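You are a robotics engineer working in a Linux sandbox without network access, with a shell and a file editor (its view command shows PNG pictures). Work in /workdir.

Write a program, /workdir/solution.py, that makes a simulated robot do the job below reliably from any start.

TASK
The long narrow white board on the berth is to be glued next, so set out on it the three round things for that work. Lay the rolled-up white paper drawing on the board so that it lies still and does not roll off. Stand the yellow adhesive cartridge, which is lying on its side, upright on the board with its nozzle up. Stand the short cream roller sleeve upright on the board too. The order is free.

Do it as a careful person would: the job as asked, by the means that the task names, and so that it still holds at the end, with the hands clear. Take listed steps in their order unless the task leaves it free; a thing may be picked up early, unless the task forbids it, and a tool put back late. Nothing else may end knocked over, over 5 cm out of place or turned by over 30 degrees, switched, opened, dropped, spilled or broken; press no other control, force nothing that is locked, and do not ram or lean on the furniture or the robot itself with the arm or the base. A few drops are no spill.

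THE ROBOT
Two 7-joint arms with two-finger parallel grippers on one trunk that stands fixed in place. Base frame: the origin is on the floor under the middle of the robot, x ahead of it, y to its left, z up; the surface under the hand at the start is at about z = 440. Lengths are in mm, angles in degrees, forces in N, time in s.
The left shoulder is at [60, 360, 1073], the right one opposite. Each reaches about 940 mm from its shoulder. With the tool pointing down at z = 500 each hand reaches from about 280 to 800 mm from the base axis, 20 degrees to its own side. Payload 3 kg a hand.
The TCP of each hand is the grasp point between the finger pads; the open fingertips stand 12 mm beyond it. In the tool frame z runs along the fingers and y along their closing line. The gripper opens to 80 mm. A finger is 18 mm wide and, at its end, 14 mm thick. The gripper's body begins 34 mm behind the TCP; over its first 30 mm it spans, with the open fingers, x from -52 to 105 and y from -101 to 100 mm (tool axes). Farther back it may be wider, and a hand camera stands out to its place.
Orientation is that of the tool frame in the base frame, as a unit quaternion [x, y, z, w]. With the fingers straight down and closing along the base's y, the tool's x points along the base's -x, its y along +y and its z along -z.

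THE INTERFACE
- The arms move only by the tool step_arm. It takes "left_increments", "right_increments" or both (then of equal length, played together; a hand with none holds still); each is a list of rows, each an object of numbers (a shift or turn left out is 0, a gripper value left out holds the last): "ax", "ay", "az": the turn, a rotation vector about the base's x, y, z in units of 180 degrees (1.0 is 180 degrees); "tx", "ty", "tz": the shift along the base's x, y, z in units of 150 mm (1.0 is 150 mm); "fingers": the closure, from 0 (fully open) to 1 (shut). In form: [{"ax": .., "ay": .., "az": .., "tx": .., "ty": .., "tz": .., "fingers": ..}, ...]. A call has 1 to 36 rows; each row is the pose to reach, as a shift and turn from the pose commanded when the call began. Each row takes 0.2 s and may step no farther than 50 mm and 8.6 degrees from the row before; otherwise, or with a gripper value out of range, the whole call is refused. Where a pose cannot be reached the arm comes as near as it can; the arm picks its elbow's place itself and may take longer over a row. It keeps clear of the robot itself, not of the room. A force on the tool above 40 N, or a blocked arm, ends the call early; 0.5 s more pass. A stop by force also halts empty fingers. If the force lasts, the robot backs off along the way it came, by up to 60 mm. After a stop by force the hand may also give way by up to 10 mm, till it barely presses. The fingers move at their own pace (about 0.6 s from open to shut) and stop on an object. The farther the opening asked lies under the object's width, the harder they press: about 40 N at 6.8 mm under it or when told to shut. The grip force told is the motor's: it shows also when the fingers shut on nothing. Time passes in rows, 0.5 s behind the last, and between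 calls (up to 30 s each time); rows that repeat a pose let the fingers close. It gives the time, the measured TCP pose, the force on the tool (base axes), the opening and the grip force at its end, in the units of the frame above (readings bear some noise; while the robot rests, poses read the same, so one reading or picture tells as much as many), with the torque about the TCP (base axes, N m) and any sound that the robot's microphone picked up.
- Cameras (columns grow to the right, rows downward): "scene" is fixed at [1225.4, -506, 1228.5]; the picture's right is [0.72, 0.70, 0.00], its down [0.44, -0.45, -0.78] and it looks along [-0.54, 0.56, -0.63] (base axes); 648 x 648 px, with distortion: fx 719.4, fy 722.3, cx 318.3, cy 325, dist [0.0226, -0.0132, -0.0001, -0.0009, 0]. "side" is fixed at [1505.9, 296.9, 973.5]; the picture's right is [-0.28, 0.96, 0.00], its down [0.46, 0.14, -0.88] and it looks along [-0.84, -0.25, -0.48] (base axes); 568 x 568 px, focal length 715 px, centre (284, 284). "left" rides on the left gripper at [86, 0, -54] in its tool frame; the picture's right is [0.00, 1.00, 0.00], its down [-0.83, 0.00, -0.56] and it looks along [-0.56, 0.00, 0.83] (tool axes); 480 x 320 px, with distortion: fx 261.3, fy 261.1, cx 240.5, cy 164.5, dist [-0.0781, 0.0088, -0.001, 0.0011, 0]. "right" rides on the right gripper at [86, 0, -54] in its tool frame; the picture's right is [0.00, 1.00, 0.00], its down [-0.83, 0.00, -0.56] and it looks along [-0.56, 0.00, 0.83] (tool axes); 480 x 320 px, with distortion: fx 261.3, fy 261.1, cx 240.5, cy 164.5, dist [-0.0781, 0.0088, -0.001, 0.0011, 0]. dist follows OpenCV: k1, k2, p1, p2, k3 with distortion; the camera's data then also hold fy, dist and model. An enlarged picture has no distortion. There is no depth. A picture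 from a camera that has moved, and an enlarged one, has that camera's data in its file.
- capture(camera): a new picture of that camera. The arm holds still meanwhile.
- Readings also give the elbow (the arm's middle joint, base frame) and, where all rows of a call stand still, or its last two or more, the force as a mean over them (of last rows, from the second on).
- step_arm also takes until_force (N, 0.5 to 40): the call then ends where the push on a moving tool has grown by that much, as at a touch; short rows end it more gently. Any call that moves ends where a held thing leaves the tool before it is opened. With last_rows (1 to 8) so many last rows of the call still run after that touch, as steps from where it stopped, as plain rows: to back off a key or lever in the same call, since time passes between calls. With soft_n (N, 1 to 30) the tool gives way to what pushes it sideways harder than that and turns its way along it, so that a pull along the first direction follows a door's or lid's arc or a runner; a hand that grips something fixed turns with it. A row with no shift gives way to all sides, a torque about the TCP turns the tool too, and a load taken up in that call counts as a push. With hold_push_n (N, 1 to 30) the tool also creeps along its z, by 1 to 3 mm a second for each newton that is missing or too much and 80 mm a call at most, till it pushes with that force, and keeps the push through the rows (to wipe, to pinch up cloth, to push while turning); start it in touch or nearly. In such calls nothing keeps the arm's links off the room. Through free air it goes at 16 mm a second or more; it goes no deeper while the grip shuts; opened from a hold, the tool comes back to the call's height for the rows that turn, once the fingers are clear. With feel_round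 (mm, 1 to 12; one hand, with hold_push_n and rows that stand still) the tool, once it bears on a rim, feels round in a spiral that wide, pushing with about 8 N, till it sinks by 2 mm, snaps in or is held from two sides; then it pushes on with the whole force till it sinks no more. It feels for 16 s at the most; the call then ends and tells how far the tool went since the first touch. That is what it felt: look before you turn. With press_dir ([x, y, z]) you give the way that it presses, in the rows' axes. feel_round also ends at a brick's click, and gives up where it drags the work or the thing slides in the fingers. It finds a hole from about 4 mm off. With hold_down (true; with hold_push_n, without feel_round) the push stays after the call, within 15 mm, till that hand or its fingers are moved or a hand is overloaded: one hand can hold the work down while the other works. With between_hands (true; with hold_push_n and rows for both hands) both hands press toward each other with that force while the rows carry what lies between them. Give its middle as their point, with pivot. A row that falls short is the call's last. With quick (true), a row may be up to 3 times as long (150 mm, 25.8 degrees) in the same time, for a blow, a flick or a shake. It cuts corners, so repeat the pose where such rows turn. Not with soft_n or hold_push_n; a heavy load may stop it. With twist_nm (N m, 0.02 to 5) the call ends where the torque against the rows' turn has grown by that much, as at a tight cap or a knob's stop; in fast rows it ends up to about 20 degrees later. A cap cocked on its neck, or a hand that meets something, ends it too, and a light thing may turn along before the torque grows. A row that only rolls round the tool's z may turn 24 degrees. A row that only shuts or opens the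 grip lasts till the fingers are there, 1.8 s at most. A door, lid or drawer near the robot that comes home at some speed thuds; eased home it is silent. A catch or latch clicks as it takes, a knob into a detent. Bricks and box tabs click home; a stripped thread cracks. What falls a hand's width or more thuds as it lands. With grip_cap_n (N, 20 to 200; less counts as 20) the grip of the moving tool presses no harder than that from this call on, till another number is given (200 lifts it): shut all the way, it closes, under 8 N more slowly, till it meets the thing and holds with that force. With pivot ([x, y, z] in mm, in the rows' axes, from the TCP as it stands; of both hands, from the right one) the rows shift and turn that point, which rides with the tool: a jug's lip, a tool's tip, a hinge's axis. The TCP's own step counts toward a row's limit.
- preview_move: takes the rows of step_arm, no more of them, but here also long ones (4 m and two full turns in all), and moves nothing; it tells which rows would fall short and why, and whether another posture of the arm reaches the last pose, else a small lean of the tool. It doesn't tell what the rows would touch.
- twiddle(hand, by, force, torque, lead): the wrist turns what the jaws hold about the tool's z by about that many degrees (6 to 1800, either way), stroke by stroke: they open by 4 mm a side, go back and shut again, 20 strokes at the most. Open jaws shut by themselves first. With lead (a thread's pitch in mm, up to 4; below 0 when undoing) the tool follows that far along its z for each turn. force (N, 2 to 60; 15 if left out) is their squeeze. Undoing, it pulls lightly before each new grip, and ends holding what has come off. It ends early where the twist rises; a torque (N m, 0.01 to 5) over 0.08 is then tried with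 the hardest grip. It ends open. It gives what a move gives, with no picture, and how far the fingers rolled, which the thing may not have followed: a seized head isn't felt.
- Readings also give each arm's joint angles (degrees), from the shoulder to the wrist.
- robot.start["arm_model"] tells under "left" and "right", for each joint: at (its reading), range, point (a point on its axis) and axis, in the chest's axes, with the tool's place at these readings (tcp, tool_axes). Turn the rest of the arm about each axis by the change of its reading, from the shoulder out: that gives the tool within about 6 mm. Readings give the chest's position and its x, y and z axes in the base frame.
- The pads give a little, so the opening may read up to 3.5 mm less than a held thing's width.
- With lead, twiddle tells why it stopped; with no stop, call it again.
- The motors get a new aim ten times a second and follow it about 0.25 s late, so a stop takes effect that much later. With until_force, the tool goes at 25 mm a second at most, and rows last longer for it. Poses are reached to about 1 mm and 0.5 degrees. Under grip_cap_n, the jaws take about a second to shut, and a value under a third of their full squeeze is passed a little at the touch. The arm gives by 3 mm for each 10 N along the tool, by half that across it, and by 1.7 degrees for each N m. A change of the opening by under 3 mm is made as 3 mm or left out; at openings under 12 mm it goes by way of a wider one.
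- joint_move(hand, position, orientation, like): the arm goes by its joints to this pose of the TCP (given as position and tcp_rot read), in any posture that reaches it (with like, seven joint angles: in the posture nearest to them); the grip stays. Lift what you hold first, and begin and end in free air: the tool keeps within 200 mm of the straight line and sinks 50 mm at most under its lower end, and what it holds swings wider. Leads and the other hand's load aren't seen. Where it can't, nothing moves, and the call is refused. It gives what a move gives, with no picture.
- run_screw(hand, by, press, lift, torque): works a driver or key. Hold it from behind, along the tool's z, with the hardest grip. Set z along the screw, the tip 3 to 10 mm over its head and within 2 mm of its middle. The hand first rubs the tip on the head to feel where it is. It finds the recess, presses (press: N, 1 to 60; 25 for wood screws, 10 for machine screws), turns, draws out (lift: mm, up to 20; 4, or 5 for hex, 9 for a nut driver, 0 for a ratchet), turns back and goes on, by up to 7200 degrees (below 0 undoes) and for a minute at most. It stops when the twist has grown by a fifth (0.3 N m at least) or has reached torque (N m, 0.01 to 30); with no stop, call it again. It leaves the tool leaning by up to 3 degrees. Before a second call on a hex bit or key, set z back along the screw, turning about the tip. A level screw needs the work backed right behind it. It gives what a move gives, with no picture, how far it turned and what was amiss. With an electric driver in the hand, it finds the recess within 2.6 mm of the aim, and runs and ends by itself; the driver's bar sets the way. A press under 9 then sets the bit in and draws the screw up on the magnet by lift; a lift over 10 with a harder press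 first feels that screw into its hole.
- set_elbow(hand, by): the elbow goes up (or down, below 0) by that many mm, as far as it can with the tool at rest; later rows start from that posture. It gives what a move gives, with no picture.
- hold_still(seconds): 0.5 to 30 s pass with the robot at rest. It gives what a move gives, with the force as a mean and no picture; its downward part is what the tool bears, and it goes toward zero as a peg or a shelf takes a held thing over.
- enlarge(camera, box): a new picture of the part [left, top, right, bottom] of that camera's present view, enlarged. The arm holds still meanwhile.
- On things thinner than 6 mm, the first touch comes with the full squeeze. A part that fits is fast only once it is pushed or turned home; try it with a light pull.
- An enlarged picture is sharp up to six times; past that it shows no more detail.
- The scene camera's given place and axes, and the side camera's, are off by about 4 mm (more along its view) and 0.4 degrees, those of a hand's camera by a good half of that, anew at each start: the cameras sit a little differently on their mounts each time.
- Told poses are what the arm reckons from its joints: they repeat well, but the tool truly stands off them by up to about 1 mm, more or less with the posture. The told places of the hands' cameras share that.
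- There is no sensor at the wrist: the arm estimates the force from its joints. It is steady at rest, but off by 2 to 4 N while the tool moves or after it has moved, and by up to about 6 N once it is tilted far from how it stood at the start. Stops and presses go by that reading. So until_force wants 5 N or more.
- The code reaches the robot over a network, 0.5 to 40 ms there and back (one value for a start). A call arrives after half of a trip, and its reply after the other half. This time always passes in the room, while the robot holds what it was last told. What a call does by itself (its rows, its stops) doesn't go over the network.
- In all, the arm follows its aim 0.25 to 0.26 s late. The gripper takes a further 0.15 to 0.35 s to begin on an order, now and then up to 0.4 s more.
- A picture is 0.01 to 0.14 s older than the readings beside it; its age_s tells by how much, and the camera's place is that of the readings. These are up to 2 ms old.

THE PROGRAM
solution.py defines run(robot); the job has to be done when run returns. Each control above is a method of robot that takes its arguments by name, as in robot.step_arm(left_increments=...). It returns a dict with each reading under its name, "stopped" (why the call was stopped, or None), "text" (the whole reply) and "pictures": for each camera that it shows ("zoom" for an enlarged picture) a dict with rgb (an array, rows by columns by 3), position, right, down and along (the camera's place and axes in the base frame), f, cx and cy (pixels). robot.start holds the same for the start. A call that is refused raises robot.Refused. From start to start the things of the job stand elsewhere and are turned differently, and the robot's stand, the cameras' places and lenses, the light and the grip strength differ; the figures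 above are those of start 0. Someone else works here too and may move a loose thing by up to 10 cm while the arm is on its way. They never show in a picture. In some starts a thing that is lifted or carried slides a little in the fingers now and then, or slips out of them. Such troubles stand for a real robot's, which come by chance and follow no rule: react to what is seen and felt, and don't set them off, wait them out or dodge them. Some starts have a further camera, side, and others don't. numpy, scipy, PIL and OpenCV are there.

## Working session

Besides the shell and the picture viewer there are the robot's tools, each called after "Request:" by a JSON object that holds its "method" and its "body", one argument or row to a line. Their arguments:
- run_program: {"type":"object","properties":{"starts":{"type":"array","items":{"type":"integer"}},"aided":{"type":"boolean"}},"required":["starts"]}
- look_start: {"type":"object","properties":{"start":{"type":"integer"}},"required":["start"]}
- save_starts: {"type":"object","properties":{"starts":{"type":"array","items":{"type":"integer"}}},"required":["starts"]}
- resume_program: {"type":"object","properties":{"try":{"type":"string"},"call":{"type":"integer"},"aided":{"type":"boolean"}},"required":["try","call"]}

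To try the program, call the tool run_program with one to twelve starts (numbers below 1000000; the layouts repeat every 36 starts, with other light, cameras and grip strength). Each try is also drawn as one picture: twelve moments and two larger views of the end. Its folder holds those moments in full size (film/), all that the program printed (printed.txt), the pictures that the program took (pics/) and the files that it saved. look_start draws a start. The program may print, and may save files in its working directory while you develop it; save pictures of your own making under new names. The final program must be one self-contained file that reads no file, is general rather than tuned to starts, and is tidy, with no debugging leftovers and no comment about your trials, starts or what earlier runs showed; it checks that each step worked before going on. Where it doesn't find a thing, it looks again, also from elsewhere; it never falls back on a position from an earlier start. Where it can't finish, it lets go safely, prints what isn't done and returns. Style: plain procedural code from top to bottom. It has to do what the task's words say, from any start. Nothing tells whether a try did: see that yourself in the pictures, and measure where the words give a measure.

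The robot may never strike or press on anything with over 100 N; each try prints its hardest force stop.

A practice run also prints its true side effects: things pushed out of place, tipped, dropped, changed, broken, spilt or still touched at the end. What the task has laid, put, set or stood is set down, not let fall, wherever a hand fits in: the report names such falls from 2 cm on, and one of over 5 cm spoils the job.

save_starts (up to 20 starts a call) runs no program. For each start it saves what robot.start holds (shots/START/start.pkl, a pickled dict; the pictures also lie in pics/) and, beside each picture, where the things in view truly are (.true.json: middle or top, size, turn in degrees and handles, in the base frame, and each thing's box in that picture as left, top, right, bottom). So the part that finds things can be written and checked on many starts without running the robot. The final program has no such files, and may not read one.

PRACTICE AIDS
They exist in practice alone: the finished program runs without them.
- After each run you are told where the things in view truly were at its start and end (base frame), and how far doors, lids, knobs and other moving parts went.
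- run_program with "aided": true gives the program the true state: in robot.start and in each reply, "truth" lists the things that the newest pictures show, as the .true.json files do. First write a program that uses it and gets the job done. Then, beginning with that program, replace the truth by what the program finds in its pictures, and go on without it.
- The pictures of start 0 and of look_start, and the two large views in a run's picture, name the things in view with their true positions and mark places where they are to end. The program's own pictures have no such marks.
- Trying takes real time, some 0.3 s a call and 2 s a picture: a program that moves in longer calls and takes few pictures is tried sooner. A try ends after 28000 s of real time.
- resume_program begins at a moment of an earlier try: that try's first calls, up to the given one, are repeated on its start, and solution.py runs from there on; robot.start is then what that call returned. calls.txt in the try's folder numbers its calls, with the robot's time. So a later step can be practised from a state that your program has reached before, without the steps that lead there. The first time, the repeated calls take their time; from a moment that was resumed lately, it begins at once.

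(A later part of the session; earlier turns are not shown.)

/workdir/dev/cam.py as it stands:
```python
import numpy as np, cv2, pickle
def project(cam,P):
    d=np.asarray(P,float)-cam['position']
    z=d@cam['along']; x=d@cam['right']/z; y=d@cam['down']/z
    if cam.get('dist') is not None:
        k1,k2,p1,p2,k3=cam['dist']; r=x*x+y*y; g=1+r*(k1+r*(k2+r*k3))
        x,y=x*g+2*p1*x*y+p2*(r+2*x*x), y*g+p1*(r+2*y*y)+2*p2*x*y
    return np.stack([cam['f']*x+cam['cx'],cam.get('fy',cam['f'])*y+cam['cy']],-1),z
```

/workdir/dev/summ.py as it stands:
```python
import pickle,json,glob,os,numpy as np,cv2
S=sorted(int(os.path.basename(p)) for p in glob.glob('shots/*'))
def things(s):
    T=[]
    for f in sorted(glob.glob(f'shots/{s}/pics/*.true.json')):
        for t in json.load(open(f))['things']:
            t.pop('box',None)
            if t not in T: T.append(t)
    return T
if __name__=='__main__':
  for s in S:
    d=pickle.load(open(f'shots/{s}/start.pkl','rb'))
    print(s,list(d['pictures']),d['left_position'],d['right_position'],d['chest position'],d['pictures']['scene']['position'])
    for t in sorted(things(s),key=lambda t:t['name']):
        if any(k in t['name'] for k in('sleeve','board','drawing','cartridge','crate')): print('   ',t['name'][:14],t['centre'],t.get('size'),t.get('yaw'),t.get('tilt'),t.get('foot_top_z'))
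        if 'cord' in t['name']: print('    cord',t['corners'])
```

View /workdir/out/a.jpg

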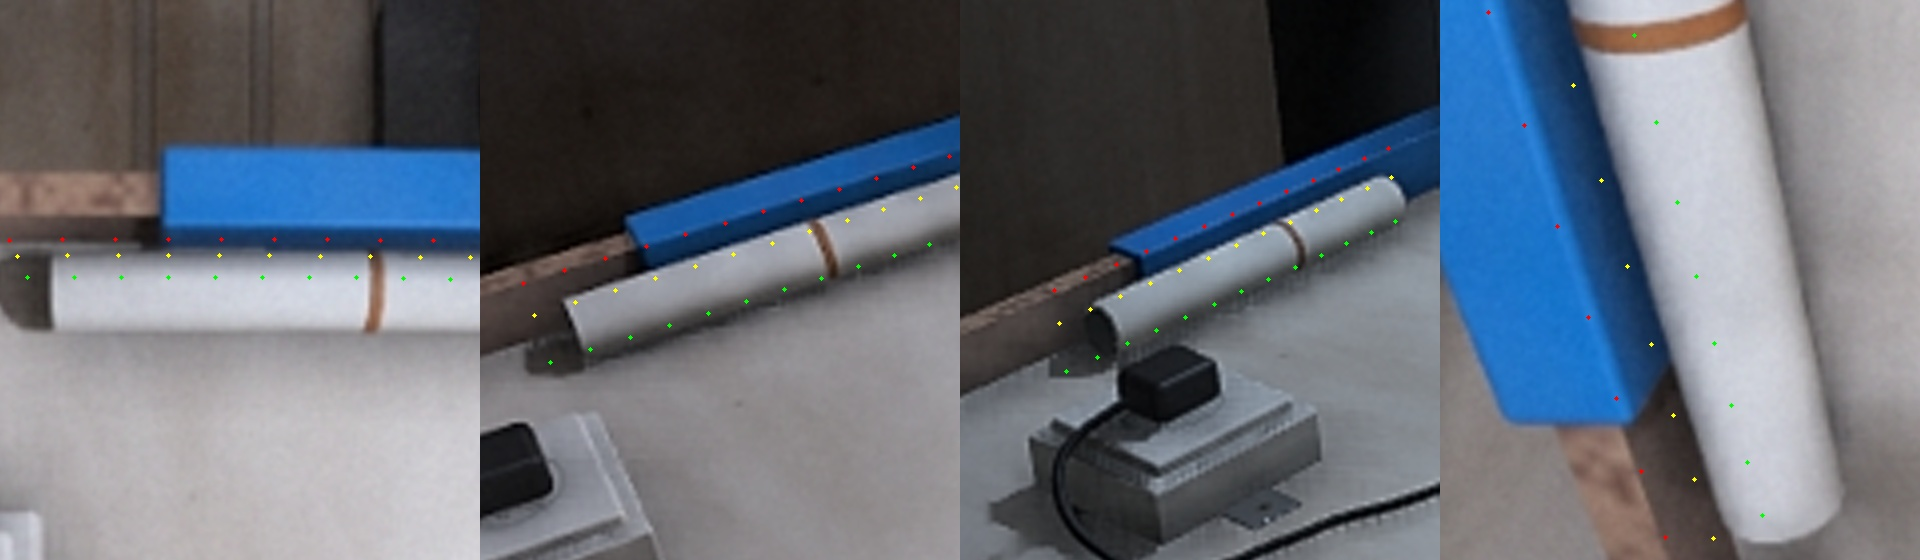

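```bash
cd /workdir; cat > dev/base_exp.py <<'E'
import numpy as np, pickle
from scipy.spatial.transform import Rotation as Rot
DOWN=np.diag([-1.,1,-1])
def tool(yaw,tilt,roll=0): return (Rot.from_euler('z',yaw,degrees=True)*Rot.from_euler('y',tilt,degrees=True)*Rot.from_euler('z',roll,degrees=True)).as_matrix()@DOWN
class X:
    def __init__(s,robot): s.robot=robot; s.r=robot.start; s.log=[]
    def pose(s,h): return np.array(s.r[h+'_position']),Rot.from_quat(s.r[h+'_tcp_rot']).as_matrix()
    def rows(s,h,p,R,step=40,ang=8,**k):
        p0,R0=s.pose(h); w=Rot.from_matrix(R@R0.T).as_rotvec(degrees=True); d=np.array(p)-p0
        n=min(36,int(max(np.linalg.norm(d)/step,np.linalg.norm(w)/ang))+1)
        return [dict(zip(('tx','ty','tz','ax','ay','az'),np.r_[d/150,w/180]*(i+1)/n),**k) for i in range(n)]
    def go(s,h,p,R,step=40,ang=8,fingers=None,say=True,**k):
        rows=s.rows(h,p,R,step,ang,**({} if fingers is None else dict(fingers=fingers)))
        q0=s.r[h+'_joint angles']; P0=s.pose(h)
        s.r=s.robot.step_arm(**{h+'_increments':rows},**k)
        s.log.append((h,q0,P0,(np.array(p),R),s.r[h+'_joint angles'],s.pose(h)))
        if say: s.say(h)
    def say(s,h):
        r=s.r; print(r['t'],h,r[h+'_position'],r[h+'_joint angles'],'F',r[h+'_contact_force'],'w',r[h+'_gripper_width'],r[h+'_grip_force'],r['stopped'] or '',[(k,v) for k,v in r.items() if 'sound' in k or 'heard' in k])
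    def grip(s,h,w,n=1,**k):
        s.r=s.robot.step_arm(**{h+'_increments':[dict(fingers=1-w/80)]*n},**k); s.say(h)
    def truth(s,k,cam='scene'):
        T=s.robot.capture(camera=cam)['truth']; t=[t for t in T if k in t['name']]
        return t[0] if t else None
E
cat dev/base_exp.py > solution.py; cat >> solution.py <<'E'
def run(robot):
    x=X(robot); h='right'
    x.go('left',[380,300,830],DOWN); x.go('left',[350,500,850],DOWN)
    t=x.truth('rolled'); c=np.array(t['centre']); print(t)
    R=tool(t['yaw'],10)
    x.go(h,c+[0,0,100],R,fingers=1-50/80); x.go(h,c+[0,0,2],R,until_force=10)
    x.grip(h,0,grip_cap_n=20); x.grip(h,0,n=3)
    x.go(h,c+[0,0,100],R); print(x.truth('rolled'))
    R=tool(4,10); g=np.array([380,167,502.])
    x.go(h,g+[0,0,50],R); x.go(h,g+[0,0,10],R); x.go(h,g-[0,0,10],R,step=2,until_force=5)
    print(x.truth('rolled'))
    x.r=robot.hold_still(seconds=1); x.say(h)
    p,_=x.pose(h); x.go(h,p+[0,0,1.],R); print(x.truth('rolled'))
    x.grip(h,36); print(x.truth('rolled'))
    x.r=robot.hold_still(seconds=2); print(x.truth('rolled'))
    x.grip(h,50); print(x.truth('rolled'))
    x.go(h,g+[0,0,120],R); print(x.truth('rolled'))
    x.r=robot.hold_still(seconds=15); print(x.truth('rolled'))
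    x.log=[]
    for p,R in [([450,-100,700],tool(0,0)),([450,-300,650],tool(60,0)),([330,-320,620],tool(60,0)),([300,-320,560],tool(60,0)),([450,0,650],tool(0,0)),([550,-50,650],tool(-18,0)),([450,-50,700],tool(-54,45)),([430,50,700],tool(-90,90)),([430,150,650],tool(-90,90)),([430,0,700],tool(-90,90)),([430,-100,700],tool(-45,45)),([430,-200,700],tool(0,0))]:
        rows=x.rows(h,p,R); print(robot.preview_move(right_increments=rows)['text'])
        x.go(h,p,R)
    pickle.dump(x.log,open('log.pkl','wb'))
    print(' '*3000)
E
```

```text
(no output)
```

Request:
{"method": "run_program", "body": {
  "starts": [16],
  "aided": true
}}

```text
start 16: the program ran to its end; ended at 64 s after 50 calls; force stops 0; side effects: none; picture: runs/007_start16/film.png
truly, at the start (base frame, mm): roller sleeve middle [676.0, -106.0, 490.0], turned -27.0 degrees; lining board middle [650.0, 186.0, 473.0], turned -86.0 degrees; rolled joinery drawing middle [364.0, -238.0, 456.0], turned -11.0 degrees; bonding adhesive cartridge middle [488.0, 20.0, 463.0], turned -108.0 degrees; work light cord middle [565.0, 105.0, 797.0]; oak wedge middle [560.0, 390.0, 454.0], turned -103.0 degrees; brass tee middle [483.0, 389.0, 459.0], turned -95.0 degrees; parts crate middle [430.0, 445.0, 502.0], turned -87.0 degrees; lining board middle [670.0, 198.0, 451.0], turned -88.0 degrees; brass hinge middle [560.0, 505.0, 447.0], turned -79.0 degrees; work light plug middle [350.0, -450.0, 482.0], turned 0.0 degrees; bronze union middle [590.0, 555.0, 469.0], turned -90.0 degrees; door catch middle [475.0, 505.0, 455.0], turned -99.0 degrees; oak wedge middle [390.0, 390.0, 454.0], turned -99.0 degrees; deck cleat middle [390.0, 505.0, 460.0], turned -87.0 degrees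; small clamp middle [298.0, -14.0, 449.0], turned -80.0 degrees
truly, at the end (base frame, mm): roller sleeve middle [676.0, -106.0, 490.0], turned -27.0 degrees; lining board middle [650.0, 186.0, 473.0], turned -86.0 degrees; rolled joinery drawing middle [380.0, 165.0, 500.0], turned 4.0 degrees; bonding adhesive cartridge middle [488.0, 20.0, 464.0], turned -108.0 degrees; work light cord middle [547.0, 92.0, 793.0]; work light plug middle [350.0, -450.0, 482.0], turned 0.0 degrees; small clamp middle [298.0, -14.0, 449.0], turned -80.0 degrees; parts crate middle [430.0, 445.0, 502.0], turned -87.0 degrees; deck cleat middle [390.0, 505.0, 460.0], turned -87.0 degrees; bronze union middle [258.0, 557.0, 469.0], turned -90.0 degrees; brass hinge middle [305.0, 505.0, 447.0], turned -102.0 degrees; brass elbow middle [310.0, 385.0, 460.0], turned -89.0 degrees; oak wedge middle [390.0, 390.0, 454.0], turned -99.0 degrees; door catch middle [475.0, 505.0, 455.0], turned -99.0 degrees; brass tee middle [483.0, 389.0, 459.0], turned -95.0 degrees
```

```bash
cd /workdir; cut -c1-260 runs/*_start16/printed.txt | sed 's/ *$//' | sed "s/'name': 'rolled joinery drawing', //; s/'size': [^]]*\], //"
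```

```text
1.8 left [380.2, 300.1, 829.8] [12.3, -2.3, -1.9, 169.3, -0.6, 12.7, 11.0] F [-2.3, -0.3, -1.5] w 80.0 0.0  []
3.5 left [349.4, 500.1, 850.5] [-6.7, -8.6, -22.2, 170.0, -9.7, 18.3, -19.5] F [-2.7, 0.9, 0.6] w 80.0 0.1  []
{'centre': [364.0, -238.0, 456.0], 'yaw': -11.0, 'tilt': 0, 'foot_top_z': [440.0, 472.0]}
5.2 right [363.5, -237.9, 556.1] [12.1, 59.6, 7.2, 139.1, 9.9, -10.0, 17.4] F [0.7, -1.4, 1.5] w 49.9 0.0  []
9.6 right [364.1, -238.0, 457.4] [12.5, 77.3, 6.2, 123.0, 9.0, -11.4, 17.0] F [-0.4, -0.8, 1.4] w 49.9 0.1  []
11.2 right [364.2, -238.1, 458.3] [13.0, 77.0, 6.0, 123.0, 9.3, -10.7, 17.2] F [-0.9, 0.5, 0.7] w 30.4 17.8  []
12.3 right [364.1, -238.1, 458.3] [13.0, 77.0, 6.0, 123.0, 9.3, -10.7, 17.2] F [-0.7, 0.5, 0.7] w 30.4 18.7  []
13.4 right [363.9, -238.6, 556.0] [11.3, 59.7, 7.5, 139.0, 9.7, -9.9, 17.0] F [-0.4, 0.7, -2.1] w 30.4 18.3  []
{'centre': [364.0, -238.0, 554.0], 'yaw': -11.0, 'tilt': 2, 'foot_top_z': [537.0, 571.0]}
16.1 right [380.6, 167.9, 551.5] [55.9, 72.9, 2.0, 83.8, 12.2, 30.0, 41.7] F [0.9, 0.5, 1.3] w 30.4 19.1  []
16.8 right [380.0, 167.3, 513.5] [55.8, 79.5, 2.3, 77.5, 12.0, 29.6, 41.6] F [-0.4, -0.9, -0.4] w 30.4 18.2  []
18.9 right [379.8, 167.1, 502.2] [56.3, 81.7, 1.8, 74.9, 11.7, 30.2, 42.2] F [0.7, 0.2, -0.1] w 30.4 18.3 stopped in row 8 (right hand): the force on the tool changed by as much as was asked; the commanded pose now lies on the row's line, as far along as the t
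{'centre': [379.0, 168.0, 500.0], 'yaw': 4.0, 'tilt': 1, 'foot_top_z': [484.0, 516.0]}
20.4 right [379.9, 167.1, 502.2] [56.3, 81.7, 1.8, 74.9, 11.7, 30.2, 42.2] F [0.1, 0.9, -0.1] w 30.4 18.2  []
21.1 right [380.0, 167.2, 503.0] [55.9, 81.5, 2.2, 75.2, 11.9, 30.0, 41.7] F [-0.3, 0.4, -0.5] w 30.4 18.9  []
{'centre': [379.0, 167.0, 501.0], 'yaw': 4.0, 'tilt': 2, 'foot_top_z': [484.0, 518.0]}
22.2 right [380.2, 166.8, 502.8] [55.8, 81.5, 2.2, 75.2, 11.9, 30.0, 41.6] F [-0.4, -0.2, 0.7] w 35.5 0.2  []
{'centre': [380.0, 165.0, 500.0], 'yaw': 4.0, 'tilt': 9, 'foot_top_z': [481.0, 518.0]}
{'centre': [380.0, 165.0, 500.0], 'yaw': 4.0, 'tilt': 9, 'foot_top_z': [481.0, 518.0]}
25.9 right [380.2, 166.9, 502.8] [55.8, 81.5, 2.2, 75.2, 11.9, 30.0, 41.6] F [-0.5, -0.1, 0.8] w 49.5 0.1  []
{'centre': [380.0, 165.0, 500.0], 'yaw': 4.0, 'tilt': 11, 'foot_top_z': [481.0, 519.0]}
27.2 right [379.5, 166.3, 622.2] [56.0, 61.3, 1.9, 94.1, 12.0, 31.2, 42.5] F [0.9, 0.6, 0.0] w 49.5 0.0  []
{'centre': [380.0, 165.0, 500.0], 'yaw': 4.0, 'tilt': 11, 'foot_top_z': [481.0, 519.0]}
{'centre': [380.0, 165.0, 500.0], 'yaw': 4.0, 'tilt': 11, 'foot_top_z': [481.0, 519.0]}
every row is in reach
45.0 right [450.4, -99.9, 699.7] [37.2, 36.5, -1.6, 136.8, 10.7, 6.7, 25.1] F [1.1, -0.9, 1.4] w 49.5 0.1  []
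every row is in reach
47.1 right [449.2, -300.0, 650.8] [8.7, 43.1, -5.0, 143.8, -26.1, -8.0, -29.2] F [1.1, 1.6, 0.3] w 49.5 0.1  []
every row is in reach
48.5 right [330.3, -319.7, 620.3] [20.2, 53.3, -13.0, 156.2, -20.6, -30.5, -29.6] F [0.8, 2.5, 0.5] w 49.5 0.1  []
right hand would fall short: row 2 (row 2: joint 6 at its end (1 is at the shoulder); short by 35.0 mm and 0.0 degrees; another posture of the arm reaches the last pose)
49.7 right [314.9, -319.9, 590.1] [6.7, 59.1, 2.2, 154.0, 3.5, -32.4, -55.1] F [1.6, -0.5, 0.6] w 49.5 0.0  []
every row is in reach
52.2 right [450.9, 0.1, 650.2] [62.5, 51.1, -14.1, 117.8, 42.2, 16.0, 12.7] F [0.6, 1.4, 1.9] w 49.5 0.0  []
every row is in reach
53.3 right [549.1, -49.7, 649.8] [56.4, 56.5, -20.5, 107.4, 44.8, 25.0, 20.3] F [-0.1, 1.4, 2.1] w 49.5 0.0  []
every row is in reach
55.6 right [450.4, -50.2, 700.6] [33.2, 43.3, -5.5, 119.5, 70.0, 52.5, 21.2] F [-0.3, 0.5, -0.8] w 49.5 0.1  []
every row is in reach
57.7 right [430.2, 49.7, 699.8] [14.7, 60.5, 12.7, 116.7, 110.4, 78.6, -0.7] F [0.5, 3.0, 0.8] w 49.5 0.1  []
every row is in reach
58.8 right [429.3, 150.0, 650.4] [23.3, 72.9, 16.2, 98.8, 116.6, 72.5, 0.9] F [0.8, 1.9, 0.8] w 49.5 0.1  []
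every row is in reach
60.1 right [430.5, 0.0, 699.5] [11.8, 58.6, 9.4, 120.9, 107.0, 81.6, -1.4] F [-1.8, 4.1, -0.9] w 49.5 0.0  []
every row is in reach
62.2 right [429.9, -100.4, 700.7] [33.2, 42.1, -9.5, 122.9, 62.4, 57.1, 14.8] F [-2.3, -0.3, -0.3] w 49.5 0.0  []
every row is in reach
64.4 right [431.0, -199.2, 699.6] [43.1, 35.0, -8.5, 142.5, 58.6, 5.8, -22.4] F [-0.4, 1.6, 1.4] w 49.5 0.1  []
```

```bash
cd /workdir; cat > dev/kin_test.py <<'E'
import numpy as np,pickle,glob
from scipy.spatial.transform import Rotation as Rot
d=pickle.load(open('shots/16/start.pkl','rb')); M=d['arm_model']['right']
print(d['arm_model']['left'])
at=np.radians(M['at']);pt=np.array(M['point'])+d['chest position'];ax=np.array(M['axis']);ax/=np.linalg.norm(ax,axis=1)[:,None]
rng=np.radians(M['range']); tcp=np.array(M['tcp'])+d['chest position']; TA=np.array(M['tool_axes']).T
def fk(q):
    R=np.eye(3);t=np.zeros(3);P=[];A=[]
    for i in range(7):
        p=R@pt[i]+t;a=R@ax[i];P.append(p);A.append(a)
        S=Rot.from_rotvec(a*(q[i]-at[i])).as_matrix(); R=S@R; t=S@(t-p)+p
    return R@tcp+t,R@TA,np.array(P),np.array(A)
log=pickle.load(open(glob.glob('runs/007_start16/log.pkl')[0],'rb'))
for h,q0,P0,G,q1,P1 in log[:12:4]:
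    p,R,_,_=fk(np.radians(q1)); print(p-P1[0],Rot.from_matrix(R@P1[1].T).as_rotvec(degrees=True))
def track(q,P0,P1,gain,nom,W,lim):
    w=Rot.from_matrix(P1[1]@P0[1].T).as_rotvec(); n=int(max(np.linalg.norm(P1[0]-P0[0])/40,np.linalg.norm(w)/.14))+1
    for i in range(1,2*n+1):
        p=P0[0]+(P1[0]-P0[0])*i/n/2; R=Rot.from_rotvec(w*i/n/2).as_matrix()@P0[1]
        for k in range(2):
            pp,RR,P,A=fk(q); J=np.vstack([np.cross(A,pp-P).T/300,A.T]); e=np.r_[(p-pp)/300,Rot.from_matrix(R@RR.T).as_rotvec()]
            Ji=W[:,None]*J.T@np.linalg.inv(J*W@J.T+1e-4*np.eye(6))
            m=np.maximum(0,.35-(q-rng[:,0]))-np.maximum(0,.35-(rng[:,1]-q))
            z=(gain*(nom-q)+lim*m)*(k==0)
            q=np.clip(q+Ji@(e-J@z)+z,rng[:,0],rng[:,1])
    return q
for name,nom in(('start',at),('mid',rng.mean(1))):
  for gain in (0,.02,.1):
   for lim in (0,.3,1):
    E=[]
    for h,q0,P0,G,q1,P1 in log:
        q=track(np.radians(q0),P0,P1,gain,nom,np.ones(7),lim); E.append(np.degrees(q[4])-q1[4])
    print(name,gain,lim,np.round(E).astype(int))
E
python3 dev/kin_test.py
```

```text
{'at': [5.69, 29.22, -2.14, 130.4, 3.09, 20.41, 0.91], 'range': [[-164.0, 164.0], [-99.0, 99.0], [-164.0, 164.0], [6.0, 174.0], [-164.0, 164.0], [-33.0, 179.0], [-209.0, 119.0]], 'point': [[60.0, 360.0, 0.0], [60.0, 360.0, 0.0], [213.5, 344.7, 275.8], [285.4, 340.7, 235.5], [496.5, 332.6, -95.6], [496.5, 332.6, -95.6], [584.5, 331.1, -202.5]], 'axis': [[0.0, 0.0, -1.0], [0.0991, 0.9951, 0.0], [-0.4858, 0.0484, -0.8728], [0.0666, 0.9976, 0.0182], [-0.3489, 0.0062, 0.9371], [0.0161, 0.9999, -0.0006], [-0.0003, 0.0006, 1.0]], 'slides': [False, False, False, False, False, False, False], 'tcp': [584.6, 331.1, -302.5], 'tool_axes': [[-1.0, 0.0002, -0.0003], [0.0002, 1.0, -0.0006], [0.0003, -0.0006, -1.0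]]}
[-0.88321521 -0.18773758 -0.28673666] [-0.03292683  0.06699468 -0.04153322]
[0.15032876 0.07814564 0.13187749] [0.05232233 0.04089218 0.09850625]
[-0.79956649  0.13459292 -0.25754528] [0.01603781 0.10384677 0.06182927]
start 0 0 [  1   0   0 -23   2  -1   1   0   0   0   0  -1]
start 0 0.3 [  1   0   0 -22   2  -1   1   0   0   0   0  -1]
start 0 1 [  1   0   1 -21   1  -1   1   0   0   0   0  -1]
start 0.02 0 [ -1  -1  -1 -23  -6  -5  -5  -5  -3  -3  -5 -13]
start 0.02 0.3 [ -1  -1   0 -22  -6  -5  -5  -5  -3  -3  -5 -13]
start 0.02 1 [ -1  -1   1 -21  -7  -5  -5  -5  -3  -3  -5 -13]
start 0.1 0 [ -3  -2  -2 -23 -24 -17 -19 -16 -11 -11 -16 -39]
start 0.1 0.3 [ -3  -2  -1 -23 -24 -17 -19 -16 -11 -11 -16 -39]
start 0.1 1 [ -3  -2  -1 -22 -24 -17 -19 -16 -11 -11 -16 -39]
mid 0 0 [  1   0   0 -23   2  -1   1   0   0   0   0  -1]
mid 0 0.3 [  1   0   0 -22   2  -1   1   0   0   0   0  -1]
mid 0 1 [  1   0   1 -21   1  -1   1   0   0   0   0  -1]
mid 0.02 0 [  4   6   3 -22   0  -3  -3  -3  -2  -2  -4  -9]
mid 0.02 0.3 [  4   6   3 -21  -1  -3  -3  -3  -2  -2  -4  -9]
mid 0.02 1 [  4   6   4 -20  -1  -3  -3  -3  -2  -2  -4  -9]
mid 0.1 0 [ 13  18  11 -18  -5  -9 -10  -9  -8  -8 -10 -23]
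mid 0.1 0.3 [ 13  18  11 -18  -5  -9 -10  -9  -8  -8 -10 -23]
mid 0.1 1 [ 13  18  11 -17  -5  -9 -10  -9  -8  -8 -10 -23]
```

```bash
cd /workdir
cat > dev/data.py <<'E'
import sys; sys.path.insert(0,'/workdir/dev')
from summ import *
from cam import project
def truthpose(T):
    o={}
    for t in T:
        n=t['name']; 
        if 'yaw' not in t: continue
        c=np.array(t['centre']); a=np.radians(t['yaw'])
        if 'sleeve' in n: o['sleeve']=(c,np.array([0,0,1.]))
        if 'rolled' in n: o['roll']=(c,np.array([np.cos(a),np.sin(a),0]))
        if 'cartridge' in n: o['cartridge']=(c,np.array([np.sin(a),-np.cos(a),0]))
        if 'board' in n and c[2]>465: o['board']=(c+[0,0,11],np.array([-np.sin(a),np.cos(a),0]))
    return o
def load(s):
    d=pickle.load(open(f'/workdir/shots/{s}/start.pkl','rb')); return d,truthpose(things(s))
E
python3 - <<'E'
import sys; sys.path.insert(0,'dev')
from data import *
R={'sleeve':18,'roll':16,'cartridge':24}
st={}
for s in S:
    d,T=load(s)
    for cn,c in d['pictures'].items():
        im=np.log(cv2.GaussianBlur(c['rgb'].astype(np.float32),(0,0),.8)+6)
        F=np.dstack([im[...,0]-im[...,1],im[...,1]-im[...,2],im[...,1]])
        ok=(abs(F[...,0])<.2)&(abs(F[...,1])<.2)&(F[...,2]>np.log(80))&(c['rgb'].max(2)<250)
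        ref=np.median(F[ok],0); st.setdefault('ref '+cn,[]).append(ref)
        def samp(P,k):
            uv,z=project(c,P); h,w=F.shape[:2]
            if (z>0).all() and (uv>2).all() and (uv<[w-3,h-3]).all() and (cn in('scene','side') or uv[:,1].max()<228):
                i=uv.round().astype(int); st.setdefault(k,[]).append(np.median(F[i[:,1],i[:,0]],0)-ref)
        for k in R:
            if k not in T: continue
            p,a=T[k]; e=c['position']-p; e/=np.linalg.norm(e)
            samp(p+np.linspace(-35,35,15)[:,None]*a,k)
            n=np.cross(e,a); n/=np.linalg.norm(n)
            samp(np.vstack([p+np.linspace(-35,35,7)[:,None]*a+n*(R[k]+20)*g for g in(1,-1)]),k+' bg')
        p,a=T['board']; n=np.array([-a[1],a[0],0])
        samp(p+np.linspace(-200,200,15)[:,None]*a,'board')
        samp(p+np.linspace(-200,200,15)[:,None]*a-n*120-[0,0,44],'table')
        if (c['position']-p)@n<-400: samp(p+np.linspace(-200,200,15)[:,None]*a-n*52.5-[0,0,11],'boardside')
        p,a=T['cartridge']; samp(p+np.linspace(58,68,5)[:,None]*a+[0,0,20],'red')
np.set_printoptions(precision=2,suppress=True)
for k,v in st.items():
    v=np.array(v); print(f'{k:14s}',len(v),*[np.percentile(v[:,i],[5,25,50,75,95]) for i in range(3)])
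# ortho views of markings
C=pickle.load(open('runs/006_start9/caps.pkl','rb')); ims=[]
for c,k,r in((C[6],'cartridge',24),(C[2],'roll',16),(C[5],'roll',16),(C[6],'roll',16)):
    T=truthpose(C[3]['truth']+C[2]['truth']); p,a=T[k]; n=np.array([-a[1],a[0],0])
    u,v=np.meshgrid(np.arange(-130,130,.25),np.arange(-30,30,.25))
    P=p+u[...,None]*a+v[...,None]*n+np.sqrt(np.maximum(r*r-v*v,0))[...,None]*[0,0,1]
    uv,_=project(c['pic'],P); im=cv2.remap(c['pic']['rgb'][:,:,::-1],uv.astype(np.float32),None,cv2.INTER_CUBIC)
    for x in range(-120,130,20): cv2.putText(im,'|'+str(x),((x+130)*4-2,12),0,.4,(255,0,0))
    ims.append(im)
cv2.imwrite('out/a.jpg',np.vstack(ims[:3]))
E
```

```text
ref scene      38 [-0.02 -0.01  0.01  0.02  0.05] [-0.05 -0.02 -0.01  0.01  0.02] [4.93 5.12 5.15 5.17 5.25]
sleeve         118 [0.03 0.04 0.05 0.06 0.08] [0.15 0.17 0.18 0.2  0.21] [-0.66 -0.52 -0.41 -0.26  0.03]
sleeve bg      115 [-0.01 -0.    0.    0.01  0.04] [-0.01 -0.    0.01  0.02  0.04] [-0.56 -0.14  0.04  0.15  0.36]
roll           85 [-0.04 -0.04 -0.02 -0.01  0.01] [-0.04 -0.03 -0.01  0.    0.03] [-0.66 -0.26 -0.1   0.1   0.34]
roll bg        82 [-0.36  0.    0.01  0.02  0.04] [-0.22  0.    0.01  0.02  0.05] [-0.82 -0.54 -0.28 -0.14  0.16]
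cartridge      90 [0.14 0.24 0.26 0.28 0.3 ] [0.58 0.95 1.11 1.25 1.41] [-1.06 -0.72 -0.39 -0.2   0.14]
cartridge bg   85 [0.   0.02 0.04 0.07 0.14] [-0.    0.03  0.04  0.07  0.12] [-1.19 -0.8  -0.55 -0.27  0.17]
board          76 [-0.03 -0.02 -0.01 -0.    0.01] [-0.03 -0.02 -0.01 -0.01  0.01] [-0.02  0.1   0.24  0.35  0.51]
table          80 [-0.    0.01  0.02  0.03  0.05] [0.   0.02 0.03 0.04 0.06] [-0.4  -0.14 -0.07  0.05  0.3 ]
boardside      51 [0.15 0.2  0.2  0.21 0.22] [0.09 0.13 0.14 0.16 0.17] [-1.03 -0.82 -0.75 -0.69 -0.53]
red            85 [0.13 0.25 0.32 0.73 0.9 ] [-0.01  0.15  0.67  0.99  1.35] [-1.7  -1.21 -0.82 -0.42  0.03]
ref right      38 [-0.04 -0.01  0.01  0.03  0.09] [-0.05 -0.03 -0.01  0.02  0.04] [5.01 5.12 5.19 5.24 5.32]
ref left       38 [-0.06 -0.01 -0.    0.02  0.04] [-0.07 -0.03 -0.01 -0.    0.03] [5.12 5.17 5.21 5.25 5.28]
ref side       38 [-0.03 -0.01  0.01  0.03  0.06] [-0.05 -0.03 -0.02  0.    0.03] [4.72 5.05 5.11 5.17 5.25]
```

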